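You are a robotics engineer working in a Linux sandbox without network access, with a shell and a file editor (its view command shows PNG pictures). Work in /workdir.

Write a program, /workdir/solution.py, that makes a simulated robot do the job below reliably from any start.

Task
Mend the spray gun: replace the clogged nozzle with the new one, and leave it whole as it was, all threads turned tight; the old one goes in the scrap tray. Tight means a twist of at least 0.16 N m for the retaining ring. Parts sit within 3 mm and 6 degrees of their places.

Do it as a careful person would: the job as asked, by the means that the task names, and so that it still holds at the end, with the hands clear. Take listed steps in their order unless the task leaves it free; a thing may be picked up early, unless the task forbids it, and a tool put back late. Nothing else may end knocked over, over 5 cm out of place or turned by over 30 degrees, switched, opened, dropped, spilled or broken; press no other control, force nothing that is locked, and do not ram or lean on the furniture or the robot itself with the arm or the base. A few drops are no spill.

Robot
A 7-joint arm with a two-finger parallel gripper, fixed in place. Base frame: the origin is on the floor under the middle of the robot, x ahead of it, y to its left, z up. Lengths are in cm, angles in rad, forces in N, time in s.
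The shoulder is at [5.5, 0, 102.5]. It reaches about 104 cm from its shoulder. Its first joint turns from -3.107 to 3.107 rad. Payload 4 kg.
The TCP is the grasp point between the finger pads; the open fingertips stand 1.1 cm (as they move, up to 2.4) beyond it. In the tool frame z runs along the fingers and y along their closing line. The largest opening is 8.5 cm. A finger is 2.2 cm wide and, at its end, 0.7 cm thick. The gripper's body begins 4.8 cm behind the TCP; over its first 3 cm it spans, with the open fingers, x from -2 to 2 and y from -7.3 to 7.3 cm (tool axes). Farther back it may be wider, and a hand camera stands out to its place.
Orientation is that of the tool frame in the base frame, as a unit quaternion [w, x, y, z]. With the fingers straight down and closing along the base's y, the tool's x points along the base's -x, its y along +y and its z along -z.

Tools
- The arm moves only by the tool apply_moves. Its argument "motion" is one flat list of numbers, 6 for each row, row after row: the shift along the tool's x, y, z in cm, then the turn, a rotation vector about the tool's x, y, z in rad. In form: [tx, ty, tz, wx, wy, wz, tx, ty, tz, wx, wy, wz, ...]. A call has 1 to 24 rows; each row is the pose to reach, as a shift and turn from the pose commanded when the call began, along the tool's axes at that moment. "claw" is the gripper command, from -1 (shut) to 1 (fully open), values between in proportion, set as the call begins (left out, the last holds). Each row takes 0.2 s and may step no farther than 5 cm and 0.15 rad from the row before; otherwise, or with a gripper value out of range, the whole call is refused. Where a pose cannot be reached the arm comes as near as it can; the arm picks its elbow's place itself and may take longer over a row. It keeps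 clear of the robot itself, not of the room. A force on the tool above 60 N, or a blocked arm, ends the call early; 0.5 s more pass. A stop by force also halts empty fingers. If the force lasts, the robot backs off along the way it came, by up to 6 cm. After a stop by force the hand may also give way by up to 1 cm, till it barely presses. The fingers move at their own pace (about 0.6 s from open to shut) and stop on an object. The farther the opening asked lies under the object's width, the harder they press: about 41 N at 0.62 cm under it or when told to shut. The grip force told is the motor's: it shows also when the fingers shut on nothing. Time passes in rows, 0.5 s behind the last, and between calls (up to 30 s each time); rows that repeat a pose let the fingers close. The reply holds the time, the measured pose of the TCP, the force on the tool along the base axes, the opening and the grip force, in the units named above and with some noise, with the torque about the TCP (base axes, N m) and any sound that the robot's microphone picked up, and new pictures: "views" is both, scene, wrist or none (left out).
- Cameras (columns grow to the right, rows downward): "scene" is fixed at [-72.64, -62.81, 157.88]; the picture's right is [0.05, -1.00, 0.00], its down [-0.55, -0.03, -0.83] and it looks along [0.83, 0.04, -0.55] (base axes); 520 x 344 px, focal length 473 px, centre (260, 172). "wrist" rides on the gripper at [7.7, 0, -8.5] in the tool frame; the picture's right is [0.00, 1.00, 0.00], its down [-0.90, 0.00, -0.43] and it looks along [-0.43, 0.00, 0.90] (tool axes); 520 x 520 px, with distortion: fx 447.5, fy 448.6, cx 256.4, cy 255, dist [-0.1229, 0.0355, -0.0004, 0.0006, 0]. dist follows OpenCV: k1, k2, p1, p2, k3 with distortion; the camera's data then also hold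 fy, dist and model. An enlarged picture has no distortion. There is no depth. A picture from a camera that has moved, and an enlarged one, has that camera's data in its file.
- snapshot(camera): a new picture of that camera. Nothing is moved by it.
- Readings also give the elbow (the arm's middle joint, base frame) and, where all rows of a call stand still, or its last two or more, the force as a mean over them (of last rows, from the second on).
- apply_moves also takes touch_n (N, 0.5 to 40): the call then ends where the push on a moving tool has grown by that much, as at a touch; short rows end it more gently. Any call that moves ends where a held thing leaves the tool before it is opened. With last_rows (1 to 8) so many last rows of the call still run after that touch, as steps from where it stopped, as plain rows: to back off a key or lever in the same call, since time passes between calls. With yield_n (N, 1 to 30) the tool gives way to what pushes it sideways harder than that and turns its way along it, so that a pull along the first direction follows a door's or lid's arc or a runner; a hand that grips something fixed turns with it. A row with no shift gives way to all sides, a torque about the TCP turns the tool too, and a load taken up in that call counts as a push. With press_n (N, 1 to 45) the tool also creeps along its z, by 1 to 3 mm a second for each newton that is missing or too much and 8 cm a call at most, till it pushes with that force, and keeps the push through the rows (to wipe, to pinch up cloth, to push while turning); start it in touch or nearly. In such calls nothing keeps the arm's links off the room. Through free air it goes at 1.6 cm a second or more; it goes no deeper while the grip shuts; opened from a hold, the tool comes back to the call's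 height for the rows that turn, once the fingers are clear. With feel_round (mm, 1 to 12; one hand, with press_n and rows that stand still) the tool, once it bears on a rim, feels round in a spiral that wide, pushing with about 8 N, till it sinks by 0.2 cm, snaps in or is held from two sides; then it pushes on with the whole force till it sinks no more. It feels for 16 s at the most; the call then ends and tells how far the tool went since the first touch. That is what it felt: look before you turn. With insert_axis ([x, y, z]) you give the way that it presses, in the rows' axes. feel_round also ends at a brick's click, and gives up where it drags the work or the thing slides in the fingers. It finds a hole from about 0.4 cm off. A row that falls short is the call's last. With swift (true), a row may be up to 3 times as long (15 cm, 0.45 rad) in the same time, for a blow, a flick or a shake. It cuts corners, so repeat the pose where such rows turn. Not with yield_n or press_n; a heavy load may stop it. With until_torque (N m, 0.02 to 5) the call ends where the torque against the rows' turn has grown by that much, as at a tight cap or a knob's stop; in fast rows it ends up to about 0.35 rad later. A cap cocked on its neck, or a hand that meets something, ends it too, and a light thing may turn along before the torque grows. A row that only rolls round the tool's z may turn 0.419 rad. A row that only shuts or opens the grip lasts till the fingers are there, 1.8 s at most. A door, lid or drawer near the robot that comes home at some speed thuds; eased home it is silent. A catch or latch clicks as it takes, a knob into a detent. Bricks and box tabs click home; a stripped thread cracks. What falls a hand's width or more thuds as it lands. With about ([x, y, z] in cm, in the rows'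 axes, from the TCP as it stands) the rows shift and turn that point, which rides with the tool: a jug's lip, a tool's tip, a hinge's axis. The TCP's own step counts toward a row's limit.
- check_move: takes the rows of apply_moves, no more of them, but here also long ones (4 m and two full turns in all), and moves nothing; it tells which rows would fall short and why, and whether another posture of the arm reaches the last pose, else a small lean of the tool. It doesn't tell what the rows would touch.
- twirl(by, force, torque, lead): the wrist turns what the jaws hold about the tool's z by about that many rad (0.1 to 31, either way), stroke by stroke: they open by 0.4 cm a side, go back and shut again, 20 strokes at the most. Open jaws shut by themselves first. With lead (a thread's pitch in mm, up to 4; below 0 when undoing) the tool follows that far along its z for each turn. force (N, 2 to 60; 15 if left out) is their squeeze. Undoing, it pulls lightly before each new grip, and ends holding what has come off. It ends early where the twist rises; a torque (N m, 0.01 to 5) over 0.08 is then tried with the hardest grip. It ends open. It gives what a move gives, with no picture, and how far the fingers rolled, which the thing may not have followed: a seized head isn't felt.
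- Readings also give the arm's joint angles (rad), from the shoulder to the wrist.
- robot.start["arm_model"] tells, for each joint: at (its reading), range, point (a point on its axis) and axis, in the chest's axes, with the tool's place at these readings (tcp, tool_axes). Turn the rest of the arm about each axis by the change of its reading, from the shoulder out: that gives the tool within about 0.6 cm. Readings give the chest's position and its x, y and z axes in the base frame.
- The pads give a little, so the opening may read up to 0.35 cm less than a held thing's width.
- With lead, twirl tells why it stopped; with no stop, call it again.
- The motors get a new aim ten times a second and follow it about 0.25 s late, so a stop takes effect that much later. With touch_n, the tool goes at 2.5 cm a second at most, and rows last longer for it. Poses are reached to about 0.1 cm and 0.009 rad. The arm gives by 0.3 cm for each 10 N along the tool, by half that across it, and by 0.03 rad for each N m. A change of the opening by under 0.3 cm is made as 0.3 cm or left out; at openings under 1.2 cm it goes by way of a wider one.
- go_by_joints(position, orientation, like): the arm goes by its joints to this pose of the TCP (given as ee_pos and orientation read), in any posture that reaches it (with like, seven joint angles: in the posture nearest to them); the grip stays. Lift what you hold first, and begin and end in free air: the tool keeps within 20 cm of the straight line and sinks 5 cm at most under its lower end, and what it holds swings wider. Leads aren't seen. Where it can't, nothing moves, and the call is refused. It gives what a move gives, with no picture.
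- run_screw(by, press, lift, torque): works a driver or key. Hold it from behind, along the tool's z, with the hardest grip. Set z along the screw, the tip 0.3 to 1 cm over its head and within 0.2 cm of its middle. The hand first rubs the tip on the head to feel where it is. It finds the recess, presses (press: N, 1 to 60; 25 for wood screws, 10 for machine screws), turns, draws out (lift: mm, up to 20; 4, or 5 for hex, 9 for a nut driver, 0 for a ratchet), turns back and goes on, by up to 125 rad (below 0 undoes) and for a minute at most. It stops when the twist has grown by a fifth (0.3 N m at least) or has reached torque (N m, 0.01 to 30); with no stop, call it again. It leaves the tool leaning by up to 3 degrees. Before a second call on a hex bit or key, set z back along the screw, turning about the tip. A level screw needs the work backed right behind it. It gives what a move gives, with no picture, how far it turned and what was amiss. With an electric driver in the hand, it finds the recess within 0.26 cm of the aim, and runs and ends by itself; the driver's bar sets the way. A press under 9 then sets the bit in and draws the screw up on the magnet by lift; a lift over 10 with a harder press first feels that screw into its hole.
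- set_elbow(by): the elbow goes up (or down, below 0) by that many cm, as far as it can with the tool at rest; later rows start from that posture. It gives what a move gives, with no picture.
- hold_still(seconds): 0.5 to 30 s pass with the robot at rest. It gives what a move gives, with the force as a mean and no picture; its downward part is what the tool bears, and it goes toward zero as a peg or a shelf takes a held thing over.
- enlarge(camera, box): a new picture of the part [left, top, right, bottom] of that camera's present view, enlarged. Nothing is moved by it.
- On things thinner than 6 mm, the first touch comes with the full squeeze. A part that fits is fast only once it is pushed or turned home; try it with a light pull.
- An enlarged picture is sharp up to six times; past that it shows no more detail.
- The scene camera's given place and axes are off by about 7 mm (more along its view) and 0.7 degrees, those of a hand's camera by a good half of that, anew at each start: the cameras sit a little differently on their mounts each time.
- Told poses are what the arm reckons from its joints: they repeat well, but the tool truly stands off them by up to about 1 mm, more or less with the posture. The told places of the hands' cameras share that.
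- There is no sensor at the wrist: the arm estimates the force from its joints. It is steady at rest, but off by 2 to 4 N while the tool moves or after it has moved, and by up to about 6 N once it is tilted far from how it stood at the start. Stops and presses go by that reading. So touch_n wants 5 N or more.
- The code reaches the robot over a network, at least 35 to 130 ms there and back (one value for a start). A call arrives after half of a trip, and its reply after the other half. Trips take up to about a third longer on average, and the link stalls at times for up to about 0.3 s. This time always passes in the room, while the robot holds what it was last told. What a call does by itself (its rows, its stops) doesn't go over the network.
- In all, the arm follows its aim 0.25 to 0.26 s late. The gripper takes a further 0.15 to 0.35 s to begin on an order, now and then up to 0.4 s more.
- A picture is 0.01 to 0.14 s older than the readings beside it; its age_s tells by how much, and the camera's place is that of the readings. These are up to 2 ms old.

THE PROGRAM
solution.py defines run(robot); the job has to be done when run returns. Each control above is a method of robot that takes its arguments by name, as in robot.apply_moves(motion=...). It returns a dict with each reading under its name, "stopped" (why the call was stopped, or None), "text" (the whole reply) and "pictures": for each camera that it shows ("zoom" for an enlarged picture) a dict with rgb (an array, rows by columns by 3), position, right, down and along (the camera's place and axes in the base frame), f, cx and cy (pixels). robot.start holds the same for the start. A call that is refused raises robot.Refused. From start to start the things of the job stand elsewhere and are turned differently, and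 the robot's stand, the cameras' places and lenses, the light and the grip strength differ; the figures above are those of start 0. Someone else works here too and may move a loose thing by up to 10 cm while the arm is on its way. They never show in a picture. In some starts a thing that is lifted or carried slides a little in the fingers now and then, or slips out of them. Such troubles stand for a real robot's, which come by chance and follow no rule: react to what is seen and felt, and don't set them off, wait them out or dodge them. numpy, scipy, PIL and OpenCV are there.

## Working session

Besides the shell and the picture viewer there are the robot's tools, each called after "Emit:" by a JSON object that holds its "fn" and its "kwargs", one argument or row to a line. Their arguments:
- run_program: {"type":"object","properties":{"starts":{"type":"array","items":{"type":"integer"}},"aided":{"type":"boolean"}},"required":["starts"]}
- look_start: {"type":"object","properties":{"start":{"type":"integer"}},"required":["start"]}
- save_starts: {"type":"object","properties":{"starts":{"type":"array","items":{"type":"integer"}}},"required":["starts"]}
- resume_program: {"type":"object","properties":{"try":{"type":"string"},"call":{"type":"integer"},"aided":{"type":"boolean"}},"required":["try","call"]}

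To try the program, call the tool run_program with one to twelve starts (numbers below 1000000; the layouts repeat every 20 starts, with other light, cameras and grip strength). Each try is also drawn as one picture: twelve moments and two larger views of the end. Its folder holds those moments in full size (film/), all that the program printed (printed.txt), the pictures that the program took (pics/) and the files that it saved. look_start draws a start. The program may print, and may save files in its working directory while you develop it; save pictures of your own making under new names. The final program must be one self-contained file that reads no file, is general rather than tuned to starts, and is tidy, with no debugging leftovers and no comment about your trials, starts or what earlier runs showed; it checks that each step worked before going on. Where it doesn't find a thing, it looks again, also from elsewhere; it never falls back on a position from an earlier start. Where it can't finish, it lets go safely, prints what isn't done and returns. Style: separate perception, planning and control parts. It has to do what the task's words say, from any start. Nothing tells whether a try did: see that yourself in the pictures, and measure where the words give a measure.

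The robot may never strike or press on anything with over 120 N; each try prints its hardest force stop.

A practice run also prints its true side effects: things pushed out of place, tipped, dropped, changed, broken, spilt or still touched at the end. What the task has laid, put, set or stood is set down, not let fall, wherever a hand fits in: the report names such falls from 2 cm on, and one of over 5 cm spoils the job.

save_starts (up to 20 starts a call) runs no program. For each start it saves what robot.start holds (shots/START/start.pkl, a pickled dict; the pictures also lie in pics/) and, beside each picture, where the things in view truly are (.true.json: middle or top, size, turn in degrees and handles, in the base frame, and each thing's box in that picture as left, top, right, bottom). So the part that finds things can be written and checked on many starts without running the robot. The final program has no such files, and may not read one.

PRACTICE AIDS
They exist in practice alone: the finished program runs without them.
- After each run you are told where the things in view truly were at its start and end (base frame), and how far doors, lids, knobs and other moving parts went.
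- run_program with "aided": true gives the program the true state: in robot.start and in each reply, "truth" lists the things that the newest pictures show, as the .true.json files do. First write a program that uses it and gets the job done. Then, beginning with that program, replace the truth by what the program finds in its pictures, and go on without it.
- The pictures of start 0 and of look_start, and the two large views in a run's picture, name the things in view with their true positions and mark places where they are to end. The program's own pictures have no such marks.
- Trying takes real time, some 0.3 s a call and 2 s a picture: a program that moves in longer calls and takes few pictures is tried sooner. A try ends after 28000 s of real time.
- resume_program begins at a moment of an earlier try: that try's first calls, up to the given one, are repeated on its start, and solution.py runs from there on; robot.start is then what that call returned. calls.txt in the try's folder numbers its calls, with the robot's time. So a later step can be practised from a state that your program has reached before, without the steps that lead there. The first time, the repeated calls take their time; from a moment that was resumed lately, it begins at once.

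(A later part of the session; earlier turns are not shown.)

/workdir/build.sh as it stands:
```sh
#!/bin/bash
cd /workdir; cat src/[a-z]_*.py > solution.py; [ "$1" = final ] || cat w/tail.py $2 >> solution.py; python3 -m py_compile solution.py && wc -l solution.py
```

```bash
cd /workdir; cat src/j_job.py; cat w/tail.py
```

```text
# ======================================================================================
# The job
# ======================================================================================

class Job:
    TRIES = 5            # for each part on each of its ways
    ROLL = -0.8          # of the hand, when it works at the gun
    STROKE = np.pi       # of the hand on the ring
    TIGHT = 0.35         # N m; the ring needs 0.16, and the reading is rough

    def __init__(self, robot):
        self.reach = Reach(robot.start)
        self.planner = Planner(self.reach)
        self.arm = Arm(robot, self.reach)
        self.eyes = Eyes(robot, self.arm)
        self.ring, self.cap, self.old, self.new = self.parts = gun_parts()
        self.gun = self.chart = None
        self.fixtures = np.zeros((0, 3))
        self.load = self.held = None    # the part in the fingers, and its pose in the tool's frame

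    # ---- getting about ---------------------------------------------------------------

    @property
    def mat(self):
        return self.gun.p[2] - NECK_HEIGHT

    def on_gun(self, part):
        return np.linalg.norm((part.middle - self.gun.p)[:2]) < 1.0

    def on_bench(self):
        """The parts that are known to be on the bench."""
        return [part for part in self.parts if part.found and not self.on_gun(part)]

    def obstacles(self, wanted=None):
        """Points on all that is in the hand's way; if the wanted part is on the gun, the gun's head is not."""
        if wanted and self.on_gun(wanted):
            parts, fixed = self.on_bench(), [self.fixtures]
        else:
            parts = [part for part in self.parts if part.found and part is not wanted]
            fixed = [self.fixtures, post(self.gun.p - 1.2 * UP, NECK.radius, 1.2)]
        return np.concatenate(fixed + [part.pose.apply(part.hull) for part in parts])

    def check(self, arrived=True):
        """Raises if the load is gone or the last move was stopped."""
        if self.load and not self.arm.grips(self.load.width):
            raise Trouble(f"the {self.load.name} slipped out of the fingers")
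        if not arrived:
            raise Trouble(f"the arm was stopped: {self.arm.reading['stopped'] or 'it fell short'}")

    def travel(self, goal, opening=None):
        """Goes over the obstacles to the goal; an empty hand takes that opening once it is up."""
        arm = self.arm
        arm.raise_elbow()
        opening = arm.opening if self.load or opening is None else opening
        boxes = np.concatenate([hand_boxes(arm.opening, self.load, self.held), hand_boxes(opening)])
        route = self.planner.route(arm.aim, goal, boxes, self.obstacles(), self.mat + 32)
        if route is None:
            raise Trouble("there is no clear way for the hand")
        for before, waypoint in zip([arm.aim] + route, route):
            if not waypoint.near(before, 0.01, 0.001):
                self.check(arm.move(waypoint))
            if abs(opening - arm.opening) > 0.3:
                arm.open_to(opening)
        arm.settle(0.2)
        self.check()

    def rise(self, by=HOVER):
        self.check(self.arm.move(self.arm.aim.shifted(by * UP), 1.5))

    def overlook(self, station):
        """Brings the camera over the mat, that far along the bench from the gun; tells whether it can."""
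        point = at_height(self.gun.p, self.mat) + station * level(self.gun.yaw)
        pose = self.planner.overlook(point, self.gun.yaw + np.pi / 2)
        if pose is not None:
            self.travel(pose, Arm.WIDEST)
        return pose is not None

    # ---- finding things --------------------------------------------------------------

    def find_gun(self):
        """Finds the gun from afar, then from above."""
        start = self.arm.pose
        for swing in (0.0, 0.5, -0.5, 1.0, -1.0):
            if swing:
                self.arm.move(start.turned(swing * UP, self.reach.shoulder))
            self.gun = self.eyes.gun_in_sight("scene") or self.eyes.gun_in_sight("wrist")
            if self.gun:
                break
        else:
            raise Trouble("the spray gun is nowhere to be seen")
        for station in (0, 10, -10):
            gun = self.overlook(station) and self.eyes.gun_in_sight("wrist")
            if gun:
                self.gun = gun
                return self.measure_gun()
        raise Trouble("the spray gun is not where it seemed to be")

    def sight_head(self):
        """Looks at the gun's head from many sides; returns the sightings."""
        sightings = []
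        for pose in self.planner.round_head(self.gun):
            self.travel(pose)
            sightings.append(self.eyes.sight_head(self.gun))
        return list(filter(None, sightings))

    def measure_gun(self):
        """Measures the gun's head, and the wrist camera's seat, from close by."""
        sightings = self.sight_head()
        if len(sightings) < 3:
            raise Trouble("the gun's head could not be measured")
        self.gun = self.eyes.calibrate(sightings)
        for part, drop in ((self.ring, RING_DROP), (self.cap, 0.0), (self.old, NOZZLE_DROP)):
            part.lies_at(self.gun.shifted(-drop * UP))
        self.chart_bench([])

    def chart_bench(self, views):
        """Notes the obstacles: the gun's body, and what else the views show apart from the loose parts."""
        foot = at_height(self.gun.p, self.mat)
        self.fixtures = np.concatenate([post(foot, 4.4, NECK_HEIGHT - 2.5), post(foot, 2.6, NECK_HEIGHT - 1.2)])
        if views:
            across = level(self.gun.yaw + np.pi / 2)
            self.chart = Chart(views, foot, across * np.sign(across @ (self.reach.shoulder - foot)))
            points = self.chart.obstacles
            for part in self.on_bench():
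                points = points[np.linalg.norm((points - part.middle)[:, :2], axis=1) > part.shape.radius + 1.2]
            points[np.linalg.norm((points - foot)[:, :2], axis=1) < PLATE_REACH, 2] = self.mat + PLATE_HEIGHT
            self.fixtures = np.concatenate([self.fixtures, points])

    def survey(self, wanted=None):
        """Charts the bench afresh and looks for the wanted part; looks farther afield if it or the tray is missing."""
        views = []
        for stations in ((14, 0, -14), (-26, -7, 7, 26)):
            for station in stations:
                if self.overlook(station):
                    views.append(self.eyes.look())
                    if wanted and not wanted.found:
                        wanted.lies_at(self.spot(wanted, views[-1]))
            self.chart_bench(views)
            if self.chart and self.chart.tray.any() and (wanted is None or wanted.found):
                return
        raise Trouble(f"the {wanted.name if wanted and not wanted.found else 'scrap tray'} is nowhere to be seen")

    def spot(self, part, view):
        """The part's pose, if a close look bears out one of the places that the view suggests; else None."""
        points = part_guesses(view, part, self.mat)
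        if part.pose is not None:
            points = sorted((point for point in points if np.linalg.norm((point - part.middle)[:2]) < 20),
                            key=lambda point: np.linalg.norm(point - part.middle))
        places = [upright(at_height(point, self.mat), part.pose.yaw if part.pose else 0.0) for point in points[:4]]
        if part.pose is not None and view.shows(view.pixels(part.middle), 30):
            places.append(part.pose)
        return next(filter(None, (self.eyes.locate(part, place, 1.5) for place in places)), None)

    # ---- taking parts ----------------------------------------------------------------

    def take(self, part, goals):
        """Gets the part upright into the fingers; a part that lies is stood up on the mat first."""
        for _ in range(12):
            if self.load is None:
                if not part.found:
                    self.survey(part)
                self.pick(part, goals)
            elif self.held.axis[2] > -0.85:
                self.park()
            else:
                return
        raise Trouble(f"the {part.name} could not be taken")

    def pick(self, part, goals):
        """Grips and lifts the part if a last look from just above shows it where it was; else notes where it is."""
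        grip = self.planner.grip(part, self.obstacles(wanted=part), self.gun_heading(self.ROLL), goals)
        if grip is None:
            for other in self.on_bench():
                if other.width > part.width and np.linalg.norm(other.middle - part.middle) < 6.5:
                    return self.carry(other, self.park)
            part.lies_at(None)
            raise Trouble(f"the {part.name} is out of reach")
        self.travel(grip.shifted(HOVER * UP), part.width + PLAY)
        expected, threaded = part.pose, part is self.ring and self.on_gun(part)
        if part.upset or not threaded:
            part.lies_at(self.eyes.locate(part, expected, 1.5))
        shift = part.pose.p - expected.p
        if not part.found or np.linalg.norm(shift) > 0.6 or np.linalg.norm(part.pose.axis - expected.axis) > 0.12:
            return
        if threaded:
            self.unscrew_ring()
        else:
            self.arm.move(grip.shifted(shift + HOVER * UP))
            self.arm.settle(0.1)
            if not self.arm.feel_to(grip.shifted(shift)):
                self.rise(0.3)
            if abs(self.arm.pose.p[2] - grip.p[2] - shift[2]) > 0.4 or not self.arm.close_on(part.width):
                part.lies_at(None)
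                raise Trouble(f"the fingers missed the {part.name}")
        self.load, self.held, part.found = part, squared_up(part, self.arm.pose.inverse() @ part.pose), False
        self.check(self.arm.feel_to(self.arm.aim.shifted(HOVER * UP), force=20))

    def gun_heading(self, roll):
        return self.reach.bearing(self.gun.p) + roll

    # ---- leaving parts ---------------------------------------------------------------

    def hold_over(self, target):
        """Brings the load over the target pose, seeing how it sits in the fingers; returns the tool's pose there."""
        for _ in range(3):
            self.travel((target @ self.held.inverse()).shifted(HOVER * UP))
            before, seen = self.held, self.eyes.in_hand(self.load, self.held)
            self.held = seen or before
            if seen and seen.near(before, 0.3, 0.1):
                break
        tool = target @ self.held.inverse()
        self.check(self.arm.move(tool.shifted(HOVER * UP)))
        return tool

    def line_up(self, tool, entry):
        """Lowers the load to that height over the tool's pose and lines it up closely; tells whether it is still free."""
        free = self.arm.feel_to(tool.shifted(entry * UP))
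        if free:
            self.arm.settle(0.06)
        return free

    def steer_ring(self, tool, shift):
        """Lowers the ring round the cap's horns, centred by sight but for the shift; tells whether it is still free."""
        arm = self.arm
        for height in (3.2, 2.5, 2.05):
            if not arm.feel_to(Pose(at_height(arm.aim.p, tool.p[2] + height), tool.R), step=0.25):
                return False
            off = self.eyes.through_ring(arm.pose @ self.held, self.cap.pose)
            if not arm.feel_to(arm.aim.shifted(off + shift - 0.2 * UP), step=0.1):
                return False
        return True

    def lower(self, tool, free):
        """If the load is free, lowers it till it bears on something; returns how far above the tool's pose it ends."""
        arm = self.arm
        for height, step in ((0.4, 0.2), (-0.6, 0.1)):
            free = free and arm.feel_to(Pose(at_height(arm.aim.p, tool.p[2] + height), arm.aim.R), step)
        self.check()
        return arm.pose.p[2] - tool.p[2]

    def release(self):
        part, self.load = self.load, None
        pose = self.arm.pose @ self.held
        part.lies_at(pose if pose.lying else upright(pose.p, pose.yaw))
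        part.upset = pose.lying
        self.arm.open_to(part.width + PLAY)
        self.rise()

    def set_down(self, spots, ground):
        """Puts the load on one of the spots, after seeing that the ground there is still of that kind."""
        part = self.load
        target = self.planner.setting_down(part, self.held, spots[:150], self.obstacles(), self.reach.roll(self.arm.pose))
        if target is None:
            raise Trouble(f"there is no room for the {part.name}")
        tool = self.hold_over(target)
        spot = at_height(target.apply(part.shape.middle), spots[0][2])
        boxes = np.concatenate([Hand(part.width).fingers, hand_boxes(part.width, part, self.held)[-1:]])
        if (not self.eyes.ground_is(ground, spot, part.shape.radius + 1.2, boxes)
                or abs(self.lower(tool, self.line_up(tool, 1.0))) > 0.55):
            raise Trouble(f"the place for the {part.name} is not as it was")
        self.release()
        part.pose = part.pose.shifted((target.p[2] - part.pose.p[2]) * UP)

    def park(self):
        self.set_down(parking_spots(self.chart, self.load, self.on_bench(), self.gun), bare_mat)

    def scrap(self):
        self.set_down(tray_spots(self.chart, self.gun), tray_red)

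    def seat(self, options):
        """Lowers the load onto the gun, in the best of these poses; where it catches, tries close by."""
        part = self.load
        target = self.planner.placing(part, self.held, options, np.zeros((0, 3)), self.ROLL)
        if target is None:
            raise Trouble(f"the {part.name} cannot be held over the gun")
        for shift in search_pattern(20):
            tool = self.hold_over(target.shifted(shift))
            free = self.steer_ring(tool, shift / 2) if part is self.ring else self.line_up(tool, part.entry)
            height = self.lower(tool, free)
            if height < 0.3:
                return target
            self.rise(HOVER - height)
        raise Trouble(f"the {part.name} does not go home")

    def fit(self, options):
        """Puts the nozzle or the cap on the gun, lets go, and sees that it sits right."""
        part, target = self.load, self.seat(options)
        self.release()
        part.lies_at(self.eyes.locate(part, target, 0.6))
        if not part.found or not part.pose.near(target, 0.22, 0.04):
            raise Trouble(f"the {part.name} does not sit right")

    # ---- the ring's thread -----------------------------------------------------------

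    def grip_ring(self, roll, squeeze):
        """Opens the fingers, turns the hand to this roll and grips the ring on the gun."""
        self.arm.open_to(self.ring.width + PLAY)
        grip = grip_on(self.ring, self.ring.pose, self.gun_heading(roll))
        if self.arm.aim.p[2] > grip.p[2] + 1.0:
            self.travel(grip.shifted(HOVER * UP))
            self.check(self.arm.feel_to(grip))
        else:
            self.check(self.arm.move(grip))
        self.arm.settle(0.1)
        if not self.arm.close_on(self.ring.width, squeeze):
            self.ring.upset = True
            raise Trouble("the fingers missed the retaining ring")

    def turn_ring(self, angle, **options):
        """Turns the gripped ring anticlockwise along its thread; tells whether it went all the way."""
        before = heading_of(self.arm.pose)
        through = self.arm.roll(angle, THREAD_LEAD * angle / (2 * np.pi), **options)
        turned = angle / 2 + wrap(heading_of(self.arm.pose) - before - angle / 2)
        height = max(self.ring.pose.p[2] + THREAD_LEAD * turned / (2 * np.pi), self.gun.p[2] - RING_DROP)
        self.ring.pose = upright(at_height(self.gun.p, height))
        return through

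    def unscrew_ring(self):
        """Undoes the ring stroke by stroke, till a light pull lifts it; ends gripping it."""
        for _ in range(14):
            self.grip_ring(-self.STROKE / 2, 0.7)
            self.check(self.turn_ring(self.STROKE))
            if self.pull_ring():
                return
        raise Trouble("the retaining ring does not come off")

    def pull_ring(self):
        """Pulls lightly at the gripped ring; tells whether it comes along."""
        before = self.arm.pose.p[2]
        for least in (0.12, 0.4):
            self.arm.move(self.arm.aim.shifted(0.35 * UP))
            risen = self.arm.pose.p[2] - before
            if risen < least:
                return False
        self.ring.pose = self.ring.pose.shifted(risen * UP)
        return True

    def screw_ring(self):
        """Puts the held ring over the cap, runs it down its thread till the twist rises, and tightens it."""
        self.seat(standing_on(self.cap.pose.p - RING_START * UP))
        self.load, self.ring.upset = None, False
        self.ring.lies_at(upright(self.gun.p - RING_START * UP))
        for _ in range(20):
            self.grip_ring(self.STROKE / 2, 0.4)
            if not self.turn_ring(-self.STROKE, swing=0.15, until_torque=0.2) and self.tighten_ring():
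                if self.ring.pose.p[2] > self.gun.p[2] - RING_DROP + 0.1:
                    raise Trouble("the retaining ring jams on its way down")
                return self.rise()
        raise Trouble("the retaining ring does not come tight")

    def tighten_ring(self):
        """Turns the ring on in small steps, and lets go; tells whether it was tight by then.

        The twist's reading drifts as the arm moves, so what counts is how far it falls as the fingers open.
        """
        self.arm.open_to(self.ring.width + 0.6)
        slack = self.arm.twist
        self.arm.close_on(self.ring.width)
        for _ in range(16):
            if self.arm.twist - slack < self.TIGHT + 0.1:
                self.turn_ring(-0.03)
        loaded = self.arm.twist
        self.arm.open_to(self.ring.width + PLAY)
        return loaded - self.arm.twist > self.TIGHT

    # ---- mishaps ---------------------------------------------------------------------

    def back_off(self):
        """Gets the hand clear after a mishap, and notes where a load that is gone will have come down."""
        part = self.load
        if part and not self.arm.grips(part.width):
            last = self.arm.pose @ self.held
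            self.load, part.upset = None, True
            part.found = np.linalg.norm((last.p - self.gun.p)[:2]) < 6.0
            part.pose = upright(self.gun.p - part.drop * UP if part.found else at_height(last.p, self.mat), last.yaw)
        if self.load is None and self.arm.closed:
            self.arm.open_to(self.arm.opening + PLAY + 0.7)
        self.arm.feel_to(self.arm.aim.shifted(HOVER * UP), force=20)

    def let_go(self):
        """Gives up: sets down what is still held, and takes the hand away."""
        with contextlib.suppress(Trouble):
            self.back_off()
            if self.load:
                self.park()
        if self.load:
            self.arm.feel_to(self.arm.aim.shifted((self.mat - self.arm.aim.p[2]) * UP))
            self.arm.open_to(self.load.width + PLAY)
        self.arm.feel_to(self.arm.aim.shifted(2 * HOVER * UP), force=20)

    # ---- the steps -------------------------------------------------------------------

    def carry(self, part, deliver, goals=()):
        """Takes the part, so that it can be brought to one of the goals, and delivers it; starts over on a mishap."""
        for attempt in range(self.TRIES):
            try:
                if attempt:
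                    self.back_off()
                    self.survey(None if self.load else part)
                self.take(part, goals)
                return deliver()
            except Trouble as trouble:
                print(f"Mishap: {trouble}.")
        raise Trouble(f"the {part.name} could not be brought to its place")

    def scrap_old_nozzle(self):
        goals = [pose for spot in tray_spots(self.chart, self.gun)[:1] for _, pose in standing_on(spot)[::3]]
        self.carry(self.old, self.scrap, goals)

    def fit_new_nozzle(self):
        self.carry(self.new, lambda: self.fit(standing_on(self.gun.p - NOZZLE_DROP * UP)))

    def close_gun(self):
        """Puts the cap on as it stood and the ring over it; does so again if the head then looks wrong."""
        cap_poses = [(0.0, self.gun), (3.0, upright(self.gun.p, self.gun.yaw + np.pi))]
        for attempt in range(3):
            if attempt:
                self.carry(self.ring, self.park)
            self.carry(self.cap, lambda: self.fit(cap_poses), [self.gun])
            self.carry(self.ring, self.screw_ring)
            if self.head_is_right():
                return self.rise(8)
        raise Trouble("the gun's head does not sit right")

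    def head_is_right(self):
        """Whether the cap and the ring are seen to stand as they stood at first."""
        offs = [self.gun.inverse() @ pose for _, pose in self.sight_head()]
        if len(offs) < 3:
            return False
        x, y, yaw = np.median([[*off.p[:2], wrap(off.yaw, np.pi)] for off in offs], axis=0)
        return np.hypot(x, y) < 0.25 and abs(yaw) < 0.07

    def steps(self):
        return [("find the gun", self.find_gun),
                ("find the new nozzle and the scrap tray", lambda: self.survey(self.new)),
                ("take the retaining ring off", lambda: self.carry(self.ring, self.park)),
                ("take the air cap off", lambda: self.carry(self.cap, self.park)),
                ("put the clogged nozzle in the scrap tray", self.scrap_old_nozzle),
                ("fit the new nozzle", self.fit_new_nozzle),
                ("put the air cap back and tighten the ring", self.close_gun)]


def run(robot):
    job = Job(robot)
    steps = job.steps()
    try:
        while steps:
            steps[0][1]()
            steps.pop(0)
        print("Done: the gun has its new nozzle and is tight; the clogged nozzle is in the scrap tray.")
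    except (Trouble, robot.Refused) as trouble:
        print(f"Stopped: {trouble}. Not done: {'; '.join(name for name, _ in steps)}.")
        with contextlib.suppress(robot.Refused):
            job.let_go()


# ---- development logging (not in the final program)
import pickle as _pk, traceback as _tb, sys as _sys
_LOG=[]; _TXT=open('trace.txt','w')
def _say(*a): print(*a,file=_TXT,flush=True)
class _Logged:
    def __init__(s, robot):
        s._r = robot; s.start = robot.start; s.Refused = robot.Refused; _LOG.append(('start', {}, robot.start)); s.n=0
    def __getattr__(s, name):
        f = getattr(s._r, name)
        def g(**kw):
            r = f(**kw); s.n+=1
            fr=_sys._getframe(1); st=[]
            while fr is not None:
                if isinstance(fr.f_locals.get('self'),(Job,Eyes)) and not fr.f_code.co_name.startswith(('<','_')): st.append(fr.f_code.co_name)
                fr=fr.f_back
            tag='/'.join(st[::-1])
            _LOG.append((name, dict(kw, tag=tag), r))
            _say(s.n, f"t={r.get('time','')}", tag, name, len(kw.get('motion',[]))//6 or '', {k:(round(v,2) if isinstance(v,float) else v) for k,v in kw.items() if k!='motion'} or '', r.get('ee_pos'), r.get('ft_force'), r.get('moment',[0,0,0])[2], r.get('grip_width'), r.get('finger_force'), r['stopped'] or '',
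                 [(k,r[k]) for k in r if k not in ('stopped', 'text', 'time', 'ee_pos', 'orientation', 'ft_force', 'mean force', 'moment', 'grip_width', 'finger_force', 'joint angles', 'elbow', 'chest position', 'chest axes','truth','pictures',"joints allow a turn about the tool's z of")] or '')
            for t in r.get('truth',[]) if r.get('pictures') else []:
                if t['name'] in ('retaining ring','air cap','clogged nozzle','new nozzle') and 'centre' in t: _say('        truth',t['name'],t['centre'],t['yaw'],t['tilt'])
            return r
        return g
def _fmt(p): return f"p={np.round(p.p,2).tolist()} axis={np.round(p.axis,3).tolist()} yaw={np.degrees(p.yaw):.1f}"
_bf=best_fit
def best_fit(view, shape, *a, **k):
    q,p=_bf(view,shape,*a,**k)
    _say('     FIT',[n for n,v in globals().items() if v is shape][:1],round(q,2),_fmt(p))
    _LOG.append(('fit',dict(tag='fit',camera=(view.camera.p,view.camera.R),shape=[n for n,v in globals().items() if v is shape][:1],q=q,pose=(p.p,p.R)),{}))
    return q,p
_ih=Eyes.in_hand
def _in_hand(self,part,held):
    h=_ih(self,part,held)
    if h is not None:
        c=held.inverse()@h; _say('     HELD',part.name,_fmt(h),'change',np.round(h.p-held.p,2).tolist(),round(np.degrees(c.tilt),1),round(np.degrees(c.yaw),1))
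    return h
Eyes.in_hand=_in_hand
_cal=Eyes.calibrate
def _calibrate(self,s):
    g=_cal(self,s); _say('     GUN',_fmt(g),'mount',np.round(self.mount.p,2)); return g
Eyes.calibrate=_calibrate
_lo=Job.lower
def _lower(self,*a,**k):
    h=_lo(self,*a,**k); _say('     LOWER',self.load.name,round(h,2)); return h
Job.lower=_lower
_run=run
def run(robot):
    try: _run(_Logged(robot))
    except Exception: print(_tb.format_exc()[-700:])
    finally: _pk.dump(_LOG,open('log.pkl','wb'))
_tr=Job.tighten_ring
def _tighten(self):
    ok=_tr(self); T=[l[2]['moment'][2] for l in _LOG[-2:]]; _say('     TIGHT',ok,round(T[0]-T[1],2),round(self.gun.p[2]-self.ring.pose.p[2],2)); return ok
Job.tighten_ring=_tighten
_gi=Eyes.ground_is
def _ground(self,*a):
    ok=_gi(self,*a); _say('     GROUND',ok); return ok
Eyes.ground_is=_ground
```

```bash
cd /workdir; cp -r src w/src_old4; ./build.sh
```

```text
1646 solution.py
```

Emit:
{"fn": "run_program", "kwargs": {
  "starts": [144,145,146,147,148,149,150,151,152,153],
  "aided": true
}}

```text
start 144: the program ran to its end; ended at 517 s after 287 calls; force stops 0; side effects: none; picture: runs/034_start144/film.png
truly, at the start (base frame, cm): new nozzle middle [30.5, -51.9, 75.7], turned -157.0 degrees; air cap middle [19.8, -50.9, 84.4], turned -135.0 degrees; retaining ring middle [19.8, -50.9, 82.5], turned -135.0 degrees; scrap tray top [7.1, -63.6, 74.4], turned -135.0 degrees
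truly, at the end (base frame, cm): new nozzle middle [19.8, -51.0, 83.2], turned -106.0 degrees; air cap middle [19.8, -51.0, 84.4], turned -136.0 degrees; retaining ring middle [19.8, -50.9, 82.5], turned -85.0 degrees; clogged nozzle middle [8.8, -61.9, 76.1], turned -151.0 degrees; scrap tray top [7.1, -63.6, 74.4], turned -135.0 degrees; leaflet middle [36.4, -68.0, 87.3], turned -135.0 degrees; scrap tray middle [7.1, -63.6, 75.5], turned -135.0 degrees; masking cap middle [40.2, -20.6, 76.6], turned -135.0 degrees; medium masking plug middle [47.3, -26.2, 76.1], turned -135.0 degrees; masking cap middle [45.3, -20.5, 76.6], turned -135.0 degrees
Done: the gun has its new nozzle and is tight; the clogged nozzle is in the scrap tray.

start 145: the program ran to its end; ended at 565 s after 328 calls; force stops 0; side effects: none; picture: runs/034_start145/film.png
truly, at the start (base frame, cm): new nozzle middle [40.7, -35.0, 75.7], turned -88.0 degrees; air cap middle [33.9, -50.9, 84.4], turned -135.0 degrees; retaining ring middle [33.9, -50.9, 82.5], turned -135.0 degrees; scrap tray top [21.2, -63.6, 74.4], turned -135.0 degrees; masking cap middle [54.4, -20.6, 76.6], turned -135.0 degrees; masking cap middle [59.4, -20.5, 76.6], turned -135.0 degrees; leaflet middle [51.9, -59.8, 87.3], turned -136.0 degrees; medium masking plug middle [61.4, -26.2, 76.1], turned -135.0 degrees
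truly, at the end (base frame, cm): new nozzle middle [33.9, -50.9, 83.2], turned -88.0 degrees; air cap middle [34.0, -50.9, 84.4], turned -135.0 degrees; retaining ring middle [33.9, -50.9, 82.5], turned 86.0 degrees; clogged nozzle middle [23.0, -63.1, 76.1], turned -99.0 degrees; scrap tray top [21.2, -63.7, 74.4], turned -135.0 degrees; leaflet middle [51.9, -59.8, 87.3], turned -136.0 degrees; scrap tray middle [21.2, -63.7, 75.5], turned -135.0 degrees; masking cap middle [54.4, -20.6, 76.6], turned -135.0 degrees; medium masking plug middle [61.4, -26.2, 76.1], turned -135.0 degrees; masking cap middle [59.4, -20.5, 76.6], turned -135.0 degrees
Done: the gun has its new nozzle and is tight; the clogged nozzle is in the scrap tray.

start 146: the program ran to its end; ended at 527 s after 296 calls; force stops 0; side effects: none; picture: runs/034_start146/film.png
truly, at the start (base frame, cm): new nozzle middle [18.4, -51.0, 75.7], turned 53.0 degrees; air cap middle [33.9, -50.9, 84.4], turned -135.0 degrees; retaining ring middle [33.9, -50.9, 82.5], turned -135.0 degrees; scrap tray top [21.2, -63.6, 74.4], turned -135.0 degrees; leaflet middle [49.4, -61.3, 87.3], turned -139.0 degrees; scrap tray middle [21.2, -63.6, 75.5], turned -135.0 degrees
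truly, at the end (base frame, cm): new nozzle middle [33.9, -50.9, 83.2], turned 54.0 degrees; air cap middle [33.9, -50.9, 84.4], turned -135.0 degrees; retaining ring middle [33.9, -50.9, 82.5], turned -75.0 degrees; clogged nozzle middle [23.0, -61.9, 76.1], turned -160.0 degrees; scrap tray top [21.2, -63.6, 74.4], turned -135.0 degrees; leaflet middle [49.4, -61.3, 87.3], turned -139.0 degrees; scrap tray middle [21.2, -63.6, 75.5], turned -135.0 degrees; masking cap middle [54.4, -20.6, 76.6], turned -135.0 degrees; medium masking plug middle [61.4, -26.2, 76.1], turned -135.0 degrees; masking cap middle [59.4, -20.5, 76.6], turned -135.0 degrees
Done: the gun has its new nozzle and is tight; the clogged nozzle is in the scrap tray.

start 147: the program ran to its end; ended at 568 s after 319 calls; force stops 0; side effects: none; picture: runs/034_start147/film.png
truly, at the start (base frame, cm): new nozzle middle [53.7, -32.6, 75.7], turned -114.0 degrees; air cap middle [33.9, -43.8, 84.4], turned -135.0 degrees; retaining ring middle [33.9, -43.8, 82.5], turned -135.0 degrees; scrap tray top [21.2, -56.6, 74.4], turned -135.0 degrees; leaflet middle [56.7, -52.8, 87.3], turned -136.0 degrees; masking cap middle [54.4, -13.5, 76.6], turned -135.0 degrees; scrap tray middle [21.2, -56.6, 75.5], turned -135.0 degrees; medium masking plug middle [61.4, -19.2, 76.1], turned -135.0 degrees
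truly, at the end (base frame, cm): new nozzle middle [33.9, -43.9, 83.2], turned -74.0 degrees; air cap middle [34.0, -43.9, 84.4], turned -135.0 degrees; retaining ring middle [33.9, -43.8, 82.5], turned 88.0 degrees; clogged nozzle middle [22.9, -54.8, 76.1], turned 176.0 degrees; scrap tray top [21.2, -56.6, 74.4], turned -135.0 degrees; leaflet middle [56.7, -52.8, 87.3], turned -136.0 degrees; scrap tray middle [21.2, -56.6, 75.5], turned -135.0 degrees; masking cap middle [54.4, -13.5, 76.6], turned -135.0 degrees; medium masking plug middle [61.4, -19.2, 76.1], turned -135.0 degrees; masking cap middle [59.4, -13.4, 76.6], turned -135.0 degrees
Done: the gun has its new nozzle and is tight; the clogged nozzle is in the scrap tray.

start 148: the program ran to its end; ended at 545 s after 309 calls; force stops 0; side effects: none; picture: runs/034_start148/film.png
truly, at the start (base frame, cm): new nozzle middle [16.8, -49.4, 75.7], turned -32.0 degrees; air cap middle [26.9, -50.9, 84.4], turned -135.0 degrees; retaining ring middle [26.9, -50.9, 82.5], turned -135.0 degrees; scrap tray top [14.1, -63.6, 74.4], turned -135.0 degrees; scrap tray middle [14.1, -63.6, 75.5], turned -135.0 degrees
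truly, at the end (base frame, cm): new nozzle middle [26.8, -50.9, 83.2], turned 18.0 degrees; air cap middle [26.8, -50.9, 84.4], turned -134.0 degrees; retaining ring middle [26.9, -50.9, 82.5], turned 88.0 degrees; clogged nozzle middle [15.8, -62.1, 76.1], turned -141.0 degrees; scrap tray top [14.1, -63.6, 74.4], turned -135.0 degrees; leaflet middle [32.2, -72.7, 87.3], turned -137.0 degrees; scrap tray middle [14.1, -63.6, 75.5], turned -135.0 degrees; masking cap middle [47.3, -20.6, 76.6], turned -135.0 degrees; medium masking plug middle [54.4, -26.2, 76.1], turned -135.0 degrees; masking cap middle [52.3, -20.5, 76.6], turned -135.0 degrees
Done: the gun has its new nozzle and is tight; the clogged nozzle is in the scrap tray.

start 149: the program ran to its end; ended at 514 s after 277 calls; force stops 0; side effects: none; picture: runs/034_start149/film.png
truly, at the start (base frame, cm): new nozzle middle [20.6, -43.2, 75.7], turned 173.0 degrees; air cap middle [26.9, -50.9, 84.4], turned -135.0 degrees; retaining ring middle [26.9, -50.9, 82.5], turned -135.0 degrees; scrap tray top [14.1, -63.6, 74.4], turned -135.0 degrees; scrap tray middle [14.1, -63.6, 75.5], turned -135.0 degrees
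truly, at the end (base frame, cm): new nozzle middle [26.9, -50.9, 83.2], turned 142.0 degrees; air cap middle [26.9, -50.9, 84.4], turned -135.0 degrees; retaining ring middle [26.9, -50.9, 82.5], turned -13.0 degrees; clogged nozzle middle [14.9, -61.9, 76.1], turned -69.0 degrees; scrap tray top [14.1, -63.6, 74.4], turned -135.0 degrees; leaflet middle [41.5, -69.5, 87.3], turned -135.0 degrees; scrap tray middle [14.1, -63.6, 75.5], turned -135.0 degrees; masking cap middle [47.3, -20.6, 76.6], turned -135.0 degrees; medium masking plug middle [54.4, -26.2, 76.1], turned -135.0 degrees; masking cap middle [52.3, -20.5, 76.6], turned -135.0 degrees
Done: the gun has its new nozzle and is tight; the clogged nozzle is in the scrap tray.

start 150: the program ran to its end; ended at 540 s after 306 calls; force stops 0; side effects: none; picture: runs/034_start150/film.png
truly, at the start (base frame, cm): new nozzle middle [17.7, -55.7, 75.7], turned 168.0 degrees; air cap middle [23.3, -61.5, 84.4], turned -135.0 degrees; retaining ring middle [23.3, -61.5, 82.5], turned -135.0 degrees; scrap tray top [10.6, -74.2, 74.4], turned -135.0 degrees; masking cap middle [43.8, -31.2, 76.6], turned -135.0 degrees; masking cap middle [48.8, -31.1, 76.6], turned -135.0 degrees; medium masking plug middle [50.8, -36.9, 76.1], turned -135.0 degrees; masking cap middle [48.9, -26.1, 76.6], turned -135.0 degrees; medium masking plug middle [54.5, -33.2, 76.1], turned -135.0 degrees
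truly, at the end (base frame, cm): new nozzle middle [23.3, -61.6, 83.2], turned 99.0 degrees; air cap middle [23.4, -61.6, 84.4], turned -134.0 degrees; retaining ring middle [23.3, -61.5, 82.5], turned 83.0 degrees; clogged nozzle middle [12.4, -72.6, 76.1], turned 30.0 degrees; scrap tray top [10.6, -74.3, 74.4], turned -135.0 degrees; leaflet middle [31.7, -81.3, 87.3], turned -132.0 degrees; scrap tray middle [10.6, -74.3, 75.5], turned -135.0 degrees; medium masking plug middle [50.8, -36.9, 76.1], turned -135.0 degrees
Done: the gun has its new nozzle and is tight; the clogged nozzle is in the scrap tray.

start 151: the program ran to its end; ended at 598 s after 369 calls; force stops 0; side effects: none; picture: runs/034_start151/film.png
truly, at the start (base frame, cm): new nozzle middle [36.0, -44.9, 75.7], turned 0.0 degrees; air cap middle [26.9, -43.8, 84.4], turned -135.0 degrees; retaining ring middle [26.9, -43.8, 82.5], turned -135.0 degrees; scrap tray top [14.1, -56.6, 74.4], turned -135.0 degrees; scrap tray middle [14.1, -56.6, 75.5], turned -135.0 degrees
truly, at the end (base frame, cm): new nozzle middle [26.9, -43.9, 83.2], turned 89.0 degrees; air cap middle [26.9, -43.9, 84.4], turned -134.0 degrees; retaining ring middle [26.9, -43.8, 82.5], turned 119.0 degrees; clogged nozzle middle [15.9, -55.9, 76.1], turned -99.0 degrees; scrap tray top [14.1, -56.6, 74.4], turned -135.0 degrees; leaflet middle [42.6, -56.4, 87.3], turned -136.0 degrees; scrap tray middle [14.1, -56.6, 75.5], turned -135.0 degrees
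Done: the gun has its new nozzle and is tight; the clogged nozzle is in the scrap tray.

start 152: the program ran to its end; ended at 597 s after 345 calls; force stops 0; side effects: none; picture: runs/034_start152/film.png
truly, at the start (base frame, cm): new nozzle middle [26.9, -39.4, 75.7], turned 135.0 degrees; air cap middle [26.9, -50.9, 84.4], turned -135.0 degrees; retaining ring middle [26.9, -50.9, 82.5], turned -135.0 degrees; scrap tray top [14.1, -63.6, 74.4], turned -135.0 degrees; scrap tray middle [14.1, -63.6, 75.5], turned -135.0 degrees
truly, at the end (base frame, cm): new nozzle middle [26.9, -50.9, 83.2], turned 95.0 degrees; air cap middle [26.9, -50.9, 84.4], turned -134.0 degrees; retaining ring middle [26.9, -50.9, 82.5], turned 120.0 degrees; clogged nozzle middle [15.9, -62.0, 76.1], turned -160.0 degrees; scrap tray top [14.1, -63.7, 74.4], turned -135.0 degrees; leaflet middle [39.2, -67.2, 87.3], turned -130.0 degrees; scrap tray middle [14.1, -63.7, 75.5], turned -135.0 degrees; masking cap middle [47.3, -20.6, 76.6], turned -135.0 degrees; medium masking plug middle [54.4, -26.2, 76.1], turned -135.0 degrees; masking cap middle [52.3, -20.5, 76.6], turned -135.0 degrees
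Mishap: the retaining ring slipped out of the fingers.
Done: the gun has its new nozzle and is tight; the clogged nozzle is in the scrap tray.

start 153: the program ran to its end; ended at 479 s after 250 calls; force stops 0; side effects: none; picture: runs/034_start153/film.png
truly, at the start (base frame, cm): new nozzle middle [27.3, -40.9, 75.7], turned 45.0 degrees; air cap middle [26.9, -58.0, 84.4], turned -135.0 degrees; retaining ring middle [26.9, -58.0, 82.5], turned -135.0 degrees; scrap tray top [14.1, -70.7, 74.4], turned -135.0 degrees
truly, at the end (base frame, cm): new nozzle middle [26.8, -58.0, 83.2], turned 47.0 degrees; air cap middle [26.9, -58.0, 84.4], turned -135.0 degrees; retaining ring middle [26.9, -58.0, 82.5], turned -102.0 degrees; clogged nozzle middle [15.9, -69.0, 76.1], turned -150.0 degrees; scrap tray top [14.1, -70.7, 74.4], turned -135.0 degrees; leaflet middle [50.0, -65.0, 87.3], turned -130.0 degrees; scrap tray middle [14.1, -70.7, 75.5], turned -135.0 degrees; masking cap middle [47.3, -27.7, 76.6], turned -135.0 degrees; medium masking plug middle [54.4, -33.3, 76.1], turned -135.0 degrees; masking cap middle [52.3, -27.6, 76.6], turned -135.0 degrees
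Done: the gun has its new nozzle and is tight; the clogged nozzle is in the scrap tray.
```

```bash
cd /workdir; cat runs/031_start138/printed.txt; cat w/tr.py; ls runs/031_start138; grep -n "truth clogged" runs/031_start138/trace.txt | awk '{print $1,$5,$6,$7,$8,$9}' | uniq -f1 | head -20; cat w/x_drop.py
```

```text
Mishap: the clogged nozzle slipped out of the fingers.
Mishap: the clogged nozzle is out of reach.
Mishap: the clogged nozzle is out of reach.
Mishap: the clogged nozzle is out of reach.
Mishap: the clogged nozzle is out of reach.
Stopped: the clogged nozzle could not be brought to its place. Not done: put the clogged nozzle in the scrap tray; fit the new nozzle; put the air cap back and tighten the ring.
"""tr.py run first last [name]: short trace"""
import sys,re
run,a,b=sys.argv[1],int(sys.argv[2]),int(sys.argv[3]); name=sys.argv[4] if len(sys.argv)>4 else 'new nozzle'
n=0
for l in open(f'/workdir/runs/{run}/trace.txt'):
    w=l.split()
    if w and w[0].isdigit():
        n=int(w[0])
        if a<=n<=b and 'settle' not in l:
            if 'enlarge' in l or 'snapshot' in l: print(n,w[2].split('/',1)[-1][-30:])
            else:
                rest=l[l.index('apply_moves')+12:].rstrip()
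                if 'travel' in w[2] and 'stopped' not in l: continue
                print(n,'/'.join(w[2].split('/')[-2:]),rest[:170])
    elif a<=n<=b and (w[0]!='truth' or name in l): print('  ',' '.join(w)[:130])
calls.txt
film
film.png
log.pkl
pics
printed.txt
solution.py
trace.txt
16: [16.3, -54.5, 83.2] -135.0 0
148: [16.3, -54.4, 83.2] -135.0 0
218: [17.7, -63.2, 74.8] 123.0 90
# fault injection: each carry loses its load once, at the lift or on the way
_WHERE = "mix"
_S = {}
def _drop(job, label, then=None):
    arm, part = job.arm, job.load
    _say('#### DROPPED', part.name, label, np.round(arm.pose.p, 1)); print('inject', part.name, label, end=' | ')
    _S['armed'] = None
    if then is None:
        arm.open_to(part.width + 0.35)
    else:
        arm.move(then, claw=2 * (part.width + 0.35) / 8.5 - 1)
    arm.close_on(part.width)
_carry0 = Job.carry
def _carry(self, part, deliver, goals=()):
    rng = _S.setdefault('rng', np.random.default_rng(int(abs(self.gun.p[0]) * 1000)))
    _S['armed'] = _WHERE if _WHERE != 'mix' else rng.choice(['lift', 'way'])
    t = self.arm.reading['time']
    out = _carry0(self, part, deliver, goals)
    print('ok', round(self.arm.reading['time'] - t))
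    return out
Job.carry = _carry
_init0 = Job.__init__
def _init(self, robot):
    _init0(self, robot); _S['job'] = self
Job.__init__ = _init
_feel0 = Arm.feel_to
def _feel(self, goal, step=0.5, force=7.0):
    job = _S['job']
    if _S.get('armed') == 'lift' and force == 20 and job.load:
        h = _S['rng'].uniform(1.0, 4.5)
        _feel0(self, self.aim.shifted(h * UP), step, force)
        _drop(job, f'lift{h:.1f}')
        return False
    return _feel0(self, goal, step, force)
Arm.feel_to = _feel
_move0 = Arm.move
def _move(self, goal, step=3.0, swing=0.13, **o):
    job = _S['job']
    if _S.get('armed') == 'way' and job.load and not o and np.linalg.norm((goal.p - self.aim.p)[:2]) > 3:
        poses = self.reach.path(self.aim, goal, step, swing)
        k = int(_S['rng'].integers(0, len(poses)))
        _S['armed'] = None
        if k: _move0(self, poses[k - 1], step, swing)
        _drop(job, f'way{k}/{len(poses)}', poses[min(k + 2, len(poses) - 1)])
        return False
    return _move0(self, goal, step, swing, **o)
Arm.move = _move
```

View /workdir/runs/031_start138/film.png

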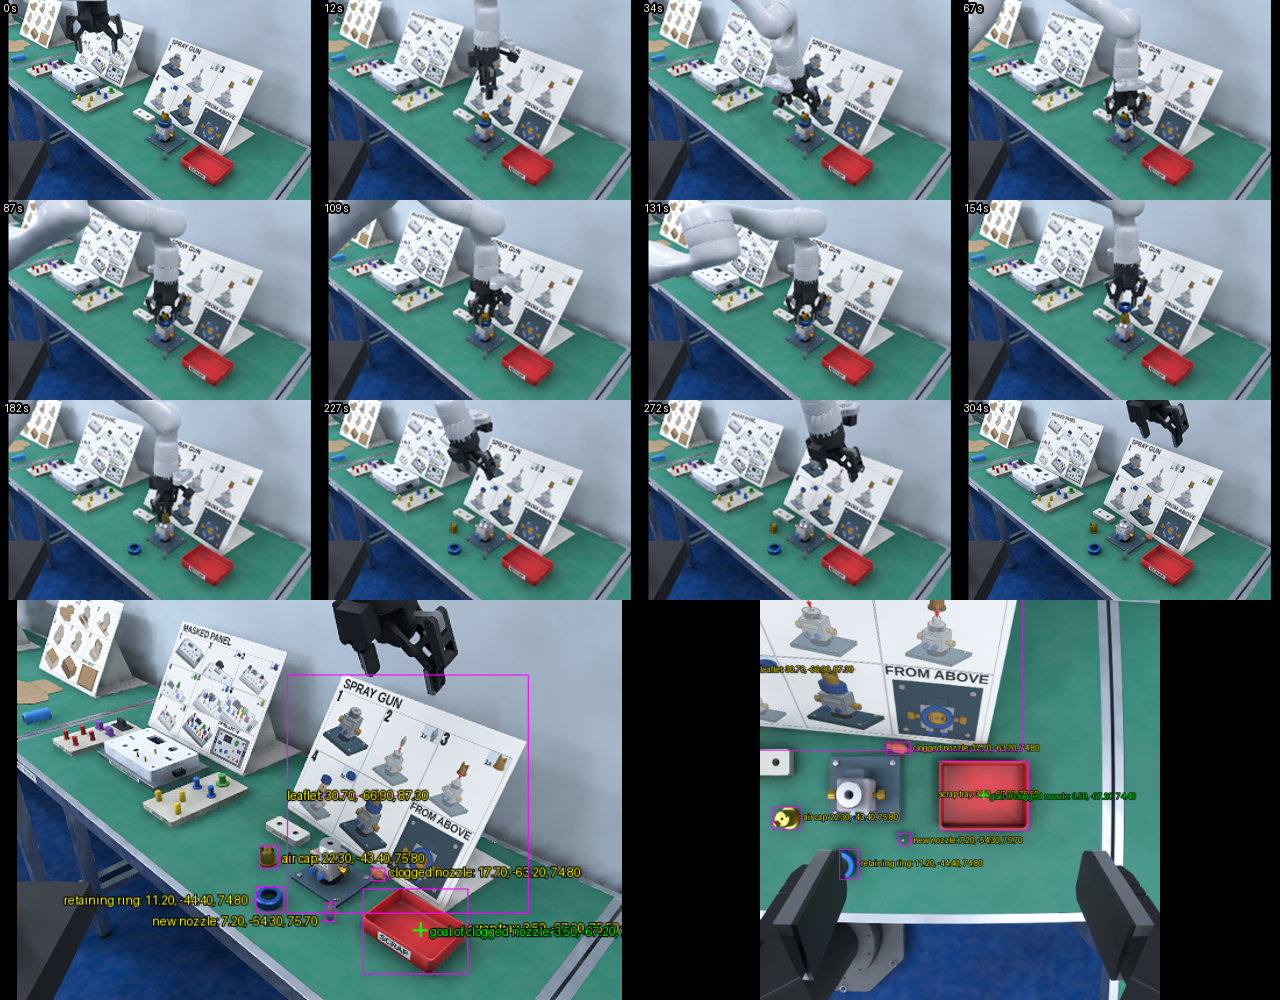

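```bash
cd /workdir; for d in runs/0[12]* runs/03*; do if [ -f $d/printed.txt ]; then n=$(grep -c "slipped" $d/printed.txt); i=$(grep -o "inject" $d/printed.txt | wc -l); r=$(grep -c "out of reach" $d/printed.txt); s=$(grep -c "^Stopped" $d/printed.txt); [ $n -gt 0 -o $s -gt 0 ] && echo "$(basename $d) slips=$n inj=$i reach=$r stop=$s $(grep '^Stopped' $d/printed.txt | cut -c1-70)"; fi; done; ls runs/031_start138/pics | tail -8
```

```text
013_start19 slips=1 inj=0 reach=0 stop=0 
013_start3 slips=1 inj=0 reach=0 stop=0 
014_start9 slips=1 inj=0 reach=0 stop=0 
018_start0 slips=1 inj=0 reach=0 stop=0 
018_start3 slips=2 inj=0 reach=0 stop=0 
019_start0 slips=1 inj=0 reach=0 stop=0 
019_start3 slips=2 inj=0 reach=0 stop=0 
020_start0 slips=1 inj=0 reach=0 stop=0 
021_start0 slips=7 inj=6 reach=0 stop=0 
021_start1 slips=5 inj=6 reach=0 stop=0 
021_start2 slips=6 inj=6 reach=0 stop=0 
021_start3 slips=6 inj=6 reach=0 stop=0 
021_start4 slips=6 inj=6 reach=0 stop=0 
021_start5 slips=5 inj=4 reach=3 stop=1 Stopped: the new nozzle could not be brought to its place. Not done: f
022_start10 slips=2 inj=2 reach=0 stop=1 Stopped: the air cap could not be brought to its place. Not done: take
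022_start5 slips=2 inj=2 reach=0 stop=1 Stopped: the air cap could not be brought to its place. Not done: take
022_start6 slips=1 inj=1 reach=0 stop=1 Stopped: the retaining ring could not be brought to its place. Not don
022_start7 slips=2 inj=2 reach=0 stop=1 Stopped: the air cap could not be brought to its place. Not done: take
022_start8 slips=3 inj=3 reach=4 stop=1 Stopped: the clogged nozzle could not be brought to its place. Not don
022_start9 slips=2 inj=2 reach=0 stop=1 Stopped: the air cap could not be brought to its place. Not done: take
023_start0 slips=2 inj=0 reach=0 stop=0 
023_start3 slips=1 inj=0 reach=0 stop=0 
024_start10 slips=4 inj=4 reach=2 stop=1 Stopped: the new nozzle could not be brought to its place. Not done: f
024_start11 slips=4 inj=2 reach=0 stop=1 Stopped: the air cap could not be brought to its place. Not done: take
024_start12 slips=1 inj=1 reach=0 stop=1 Stopped: the retaining ring could not be brought to its place. Not don
024_start13 slips=6 inj=4 reach=4 stop=1 Stopped: the new nozzle could not be brought to its place. Not done: f
024_start5 slips=1 inj=1 reach=0 stop=1 Stopped: the retaining ring could not be brought to its place. Not don
024_start7 slips=4 inj=4 reach=4 stop=1 Stopped: the new nozzle could not be brought to its place. Not done: f
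026_start11 slips=7 inj=6 reach=0 stop=0 
026_start14 slips=1 inj=1 reach=0 stop=1 Stopped: the retaining ring could not be brought to its place. Not don
026_start15 slips=2 inj=2 reach=0 stop=1 Stopped: the air cap could not be brought to its place. Not done: take
026_start16 slips=3 inj=3 reach=0 stop=1 Stopped: the clogged nozzle could not be brought to its place. Not don
026_start17 slips=6 inj=6 reach=0 stop=0 
026_start18 slips=1 inj=1 reach=0 stop=1 Stopped: the retaining ring could not be brought to its place. Not don
027_start101 slips=1 inj=0 reach=2 stop=0 
028_start120 slips=1 inj=0 reach=1 stop=0 
028_start124 slips=1 inj=0 reach=0 stop=0 
028_start126 slips=2 inj=0 reach=0 stop=0 
029_start134 slips=2 inj=0 reach=0 stop=0 
029_start135 slips=1 inj=0 reach=0 stop=0 
029_start138 slips=2 inj=0 reach=0 stop=0 
029_start139 slips=1 inj=0 reach=0 stop=0 
029_start140 slips=3 inj=0 reach=0 stop=0 
029_start143 slips=2 inj=0 reach=0 stop=0 
030_start130 slips=3 inj=0 reach=0 stop=0 
030_start134 slips=1 inj=0 reach=0 stop=0 
031_start130 slips=2 inj=0 reach=0 stop=1 Stopped: the retaining ring could not be brought to its place. Not don
031_start134 slips=1 inj=0 reach=0 stop=0 
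031_start138 slips=1 inj=0 reach=4 stop=1 Stopped: the clogged nozzle could not be brought to its place. Not don
032_start122 slips=0 inj=0 reach=0 stop=1 Stopped: the place for the retaining ring is not as it was. Not done: 
032_start127 slips=1 inj=0 reach=0 stop=0 
034_start152 slips=1 inj=0 reach=0 stop=0 
179_wrist.json
179_wrist.png
180_zoom.json
180_zoom.png
182_wrist.json
182_wrist.png
184_wrist.json
184_wrist.png
```

```bash
cd /workdir; for d in 026_start14 026_start15 026_start16 026_start18 024_start10 024_start13 024_start7 024_start11 024_start12 024_start5 031_start130; do echo "== $d"; cut -c1-150 runs/$d/printed.txt | tail -8; grep DROPPED runs/$d/trace.txt | tail -1; done
```

```text
== 026_start14
inject retaining ring way3/7 | Mishap: the retaining ring slipped out of the fingers.
Mishap: the retaining ring is nowhere to be seen.
Mishap: the retaining ring is nowhere to be seen.
Mishap: the retaining ring is nowhere to be seen.
Mishap: the retaining ring is nowhere to be seen.
Stopped: the retaining ring could not be brought to its place. Not done: take the retaining ring off; take the air cap off; put the clogged nozzle in 
#### DROPPED retaining ring way3/7 [ 27.8 -43.6  90.7]
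== 026_start15
inject retaining ring lift3.7 | Mishap: the retaining ring slipped out of the fingers.
ok 172
inject air cap lift3.6 | Mishap: the air cap slipped out of the fingers.
Mishap: the air cap is nowhere to be seen.
Mishap: the air cap is nowhere to be seen.
Mishap: the air cap is nowhere to be seen.
Mishap: the air cap is nowhere to be seen.
Stopped: the air cap could not be brought to its place. Not done: take the air cap off; put the clogged nozzle in the scrap tray; fit the new nozzle; 
#### DROPPED air cap lift3.6 [ 26.9 -36.8  89.3]
== 026_start16
inject air cap lift3.9 | Mishap: the air cap slipped out of the fingers.
ok 70
inject clogged nozzle way1/9 | Mishap: the clogged nozzle slipped out of the fingers.
Mishap: the fingers missed the clogged nozzle.
Mishap: the fingers missed the clogged nozzle.
Mishap: the fingers missed the clogged nozzle.
Mishap: the fingers missed the clogged nozzle.
Stopped: the clogged nozzle could not be brought to its place. Not done: put the clogged nozzle in the scrap tray; fit the new nozzle; put the air cap
#### DROPPED clogged nozzle way1/9 [ 22.1 -41.6  88.9]
== 026_start18
inject retaining ring way0/4 | Mishap: the retaining ring slipped out of the fingers.
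Mishap: the retaining ring is nowhere to be seen.
Mishap: the retaining ring is nowhere to be seen.
Mishap: the retaining ring is nowhere to be seen.
Mishap: the retaining ring is nowhere to be seen.
Stopped: the retaining ring could not be brought to its place. Not done: take the retaining ring off; take the air cap off; put the clogged nozzle in 
#### DROPPED retaining ring way0/4 [ 16.2 -54.4  92. ]
== 024_start10
inject clogged nozzle way7/22 | Mishap: the clogged nozzle slipped out of the fingers.
ok 78
inject new nozzle way5/10 | Mishap: the new nozzle slipped out of the fingers.
Mishap: the new nozzle is nowhere to be seen.
Mishap: the new nozzle is nowhere to be seen.
Mishap: the new nozzle is out of reach.
Mishap: the new nozzle is out of reach.
Stopped: the new nozzle could not be brought to its place. Not done: fit the new nozzle; put the air cap back and tighten the ring.
#### DROPPED new nozzle way5/10 [ 20.6 -58.6  88. ]
== 024_start13
Mishap: the clogged nozzle slipped out of the fingers.
ok 242
inject new nozzle way3/6 | Mishap: the new nozzle slipped out of the fingers.
Mishap: the new nozzle is out of reach.
Mishap: the new nozzle is out of reach.
Mishap: the new nozzle is out of reach.
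Mishap: the new nozzle is out of reach.
Stopped: the new nozzle could not be brought to its place. Not done: fit the new nozzle; put the air cap back and tighten the ring.
#### DROPPED new nozzle way3/6 [ 27.  -49.5  87.2]
== 024_start7
inject clogged nozzle way5/8 | Mishap: the clogged nozzle slipped out of the fingers.
ok 66
inject new nozzle way1/8 | Mishap: the new nozzle slipped out of the fingers.
Mishap: the new nozzle is out of reach.
Mishap: the new nozzle is out of reach.
Mishap: the new nozzle is out of reach.
Mishap: the new nozzle is out of reach.
Stopped: the new nozzle could not be brought to its place. Not done: fit the new nozzle; put the air cap back and tighten the ring.
#### DROPPED new nozzle way1/8 [ 51.2 -34.   86.9]
== 024_start11
inject retaining ring way19/33 | Mishap: the retaining ring slipped out of the fingers.
ok 188
inject air cap way2/5 | Mishap: the air cap slipped out of the fingers.
Mishap: the arm was stopped: it fell short.
Mishap: the air cap slipped out of the fingers.
Mishap: the arm was stopped: it fell short.
Mishap: the air cap slipped out of the fingers.
Stopped: the air cap could not be brought to its place. Not done: take the air cap off; put the clogged nozzle in the scrap tray; fit the new nozzle; 
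#### DROPPED air cap way2/5 [ 22.1 -43.6  89.2]
== 024_start12
inject retaining ring way8/33 | Mishap: the retaining ring slipped out of the fingers.
Mishap: the retaining ring is nowhere to be seen.
Mishap: the retaining ring is nowhere to be seen.
Mishap: the retaining ring is nowhere to be seen.
Mishap: the retaining ring is nowhere to be seen.
Stopped: the retaining ring could not be brought to its place. Not done: take the retaining ring off; take the air cap off; put the clogged nozzle in 
#### DROPPED retaining ring way8/33 [ 24.7 -49.5  91.3]
== 024_start5
inject retaining ring way4/31 | Mishap: the retaining ring slipped out of the fingers.
Mishap: the retaining ring is nowhere to be seen.
Mishap: the retaining ring is nowhere to be seen.
Mishap: the retaining ring is nowhere to be seen.
Mishap: the retaining ring is nowhere to be seen.
Stopped: the retaining ring could not be brought to its place. Not done: take the retaining ring off; take the air cap off; put the clogged nozzle in 
#### DROPPED retaining ring way4/31 [ 33.  -49.8  91.4]
== 031_start130
Mishap: the air cap slipped out of the fingers.
Mishap: the air cap slipped out of the fingers.
Mishap: there is no clear way for the hand.
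Mishap: the arm was stopped: it fell short.
Mishap: the arm was stopped: it fell short.
Mishap: the arm was stopped: it fell short.
Mishap: the arm was stopped: it fell short.
Stopped: the retaining ring could not be brought to its place. Not done: put the air cap back and tighten the ring.
```

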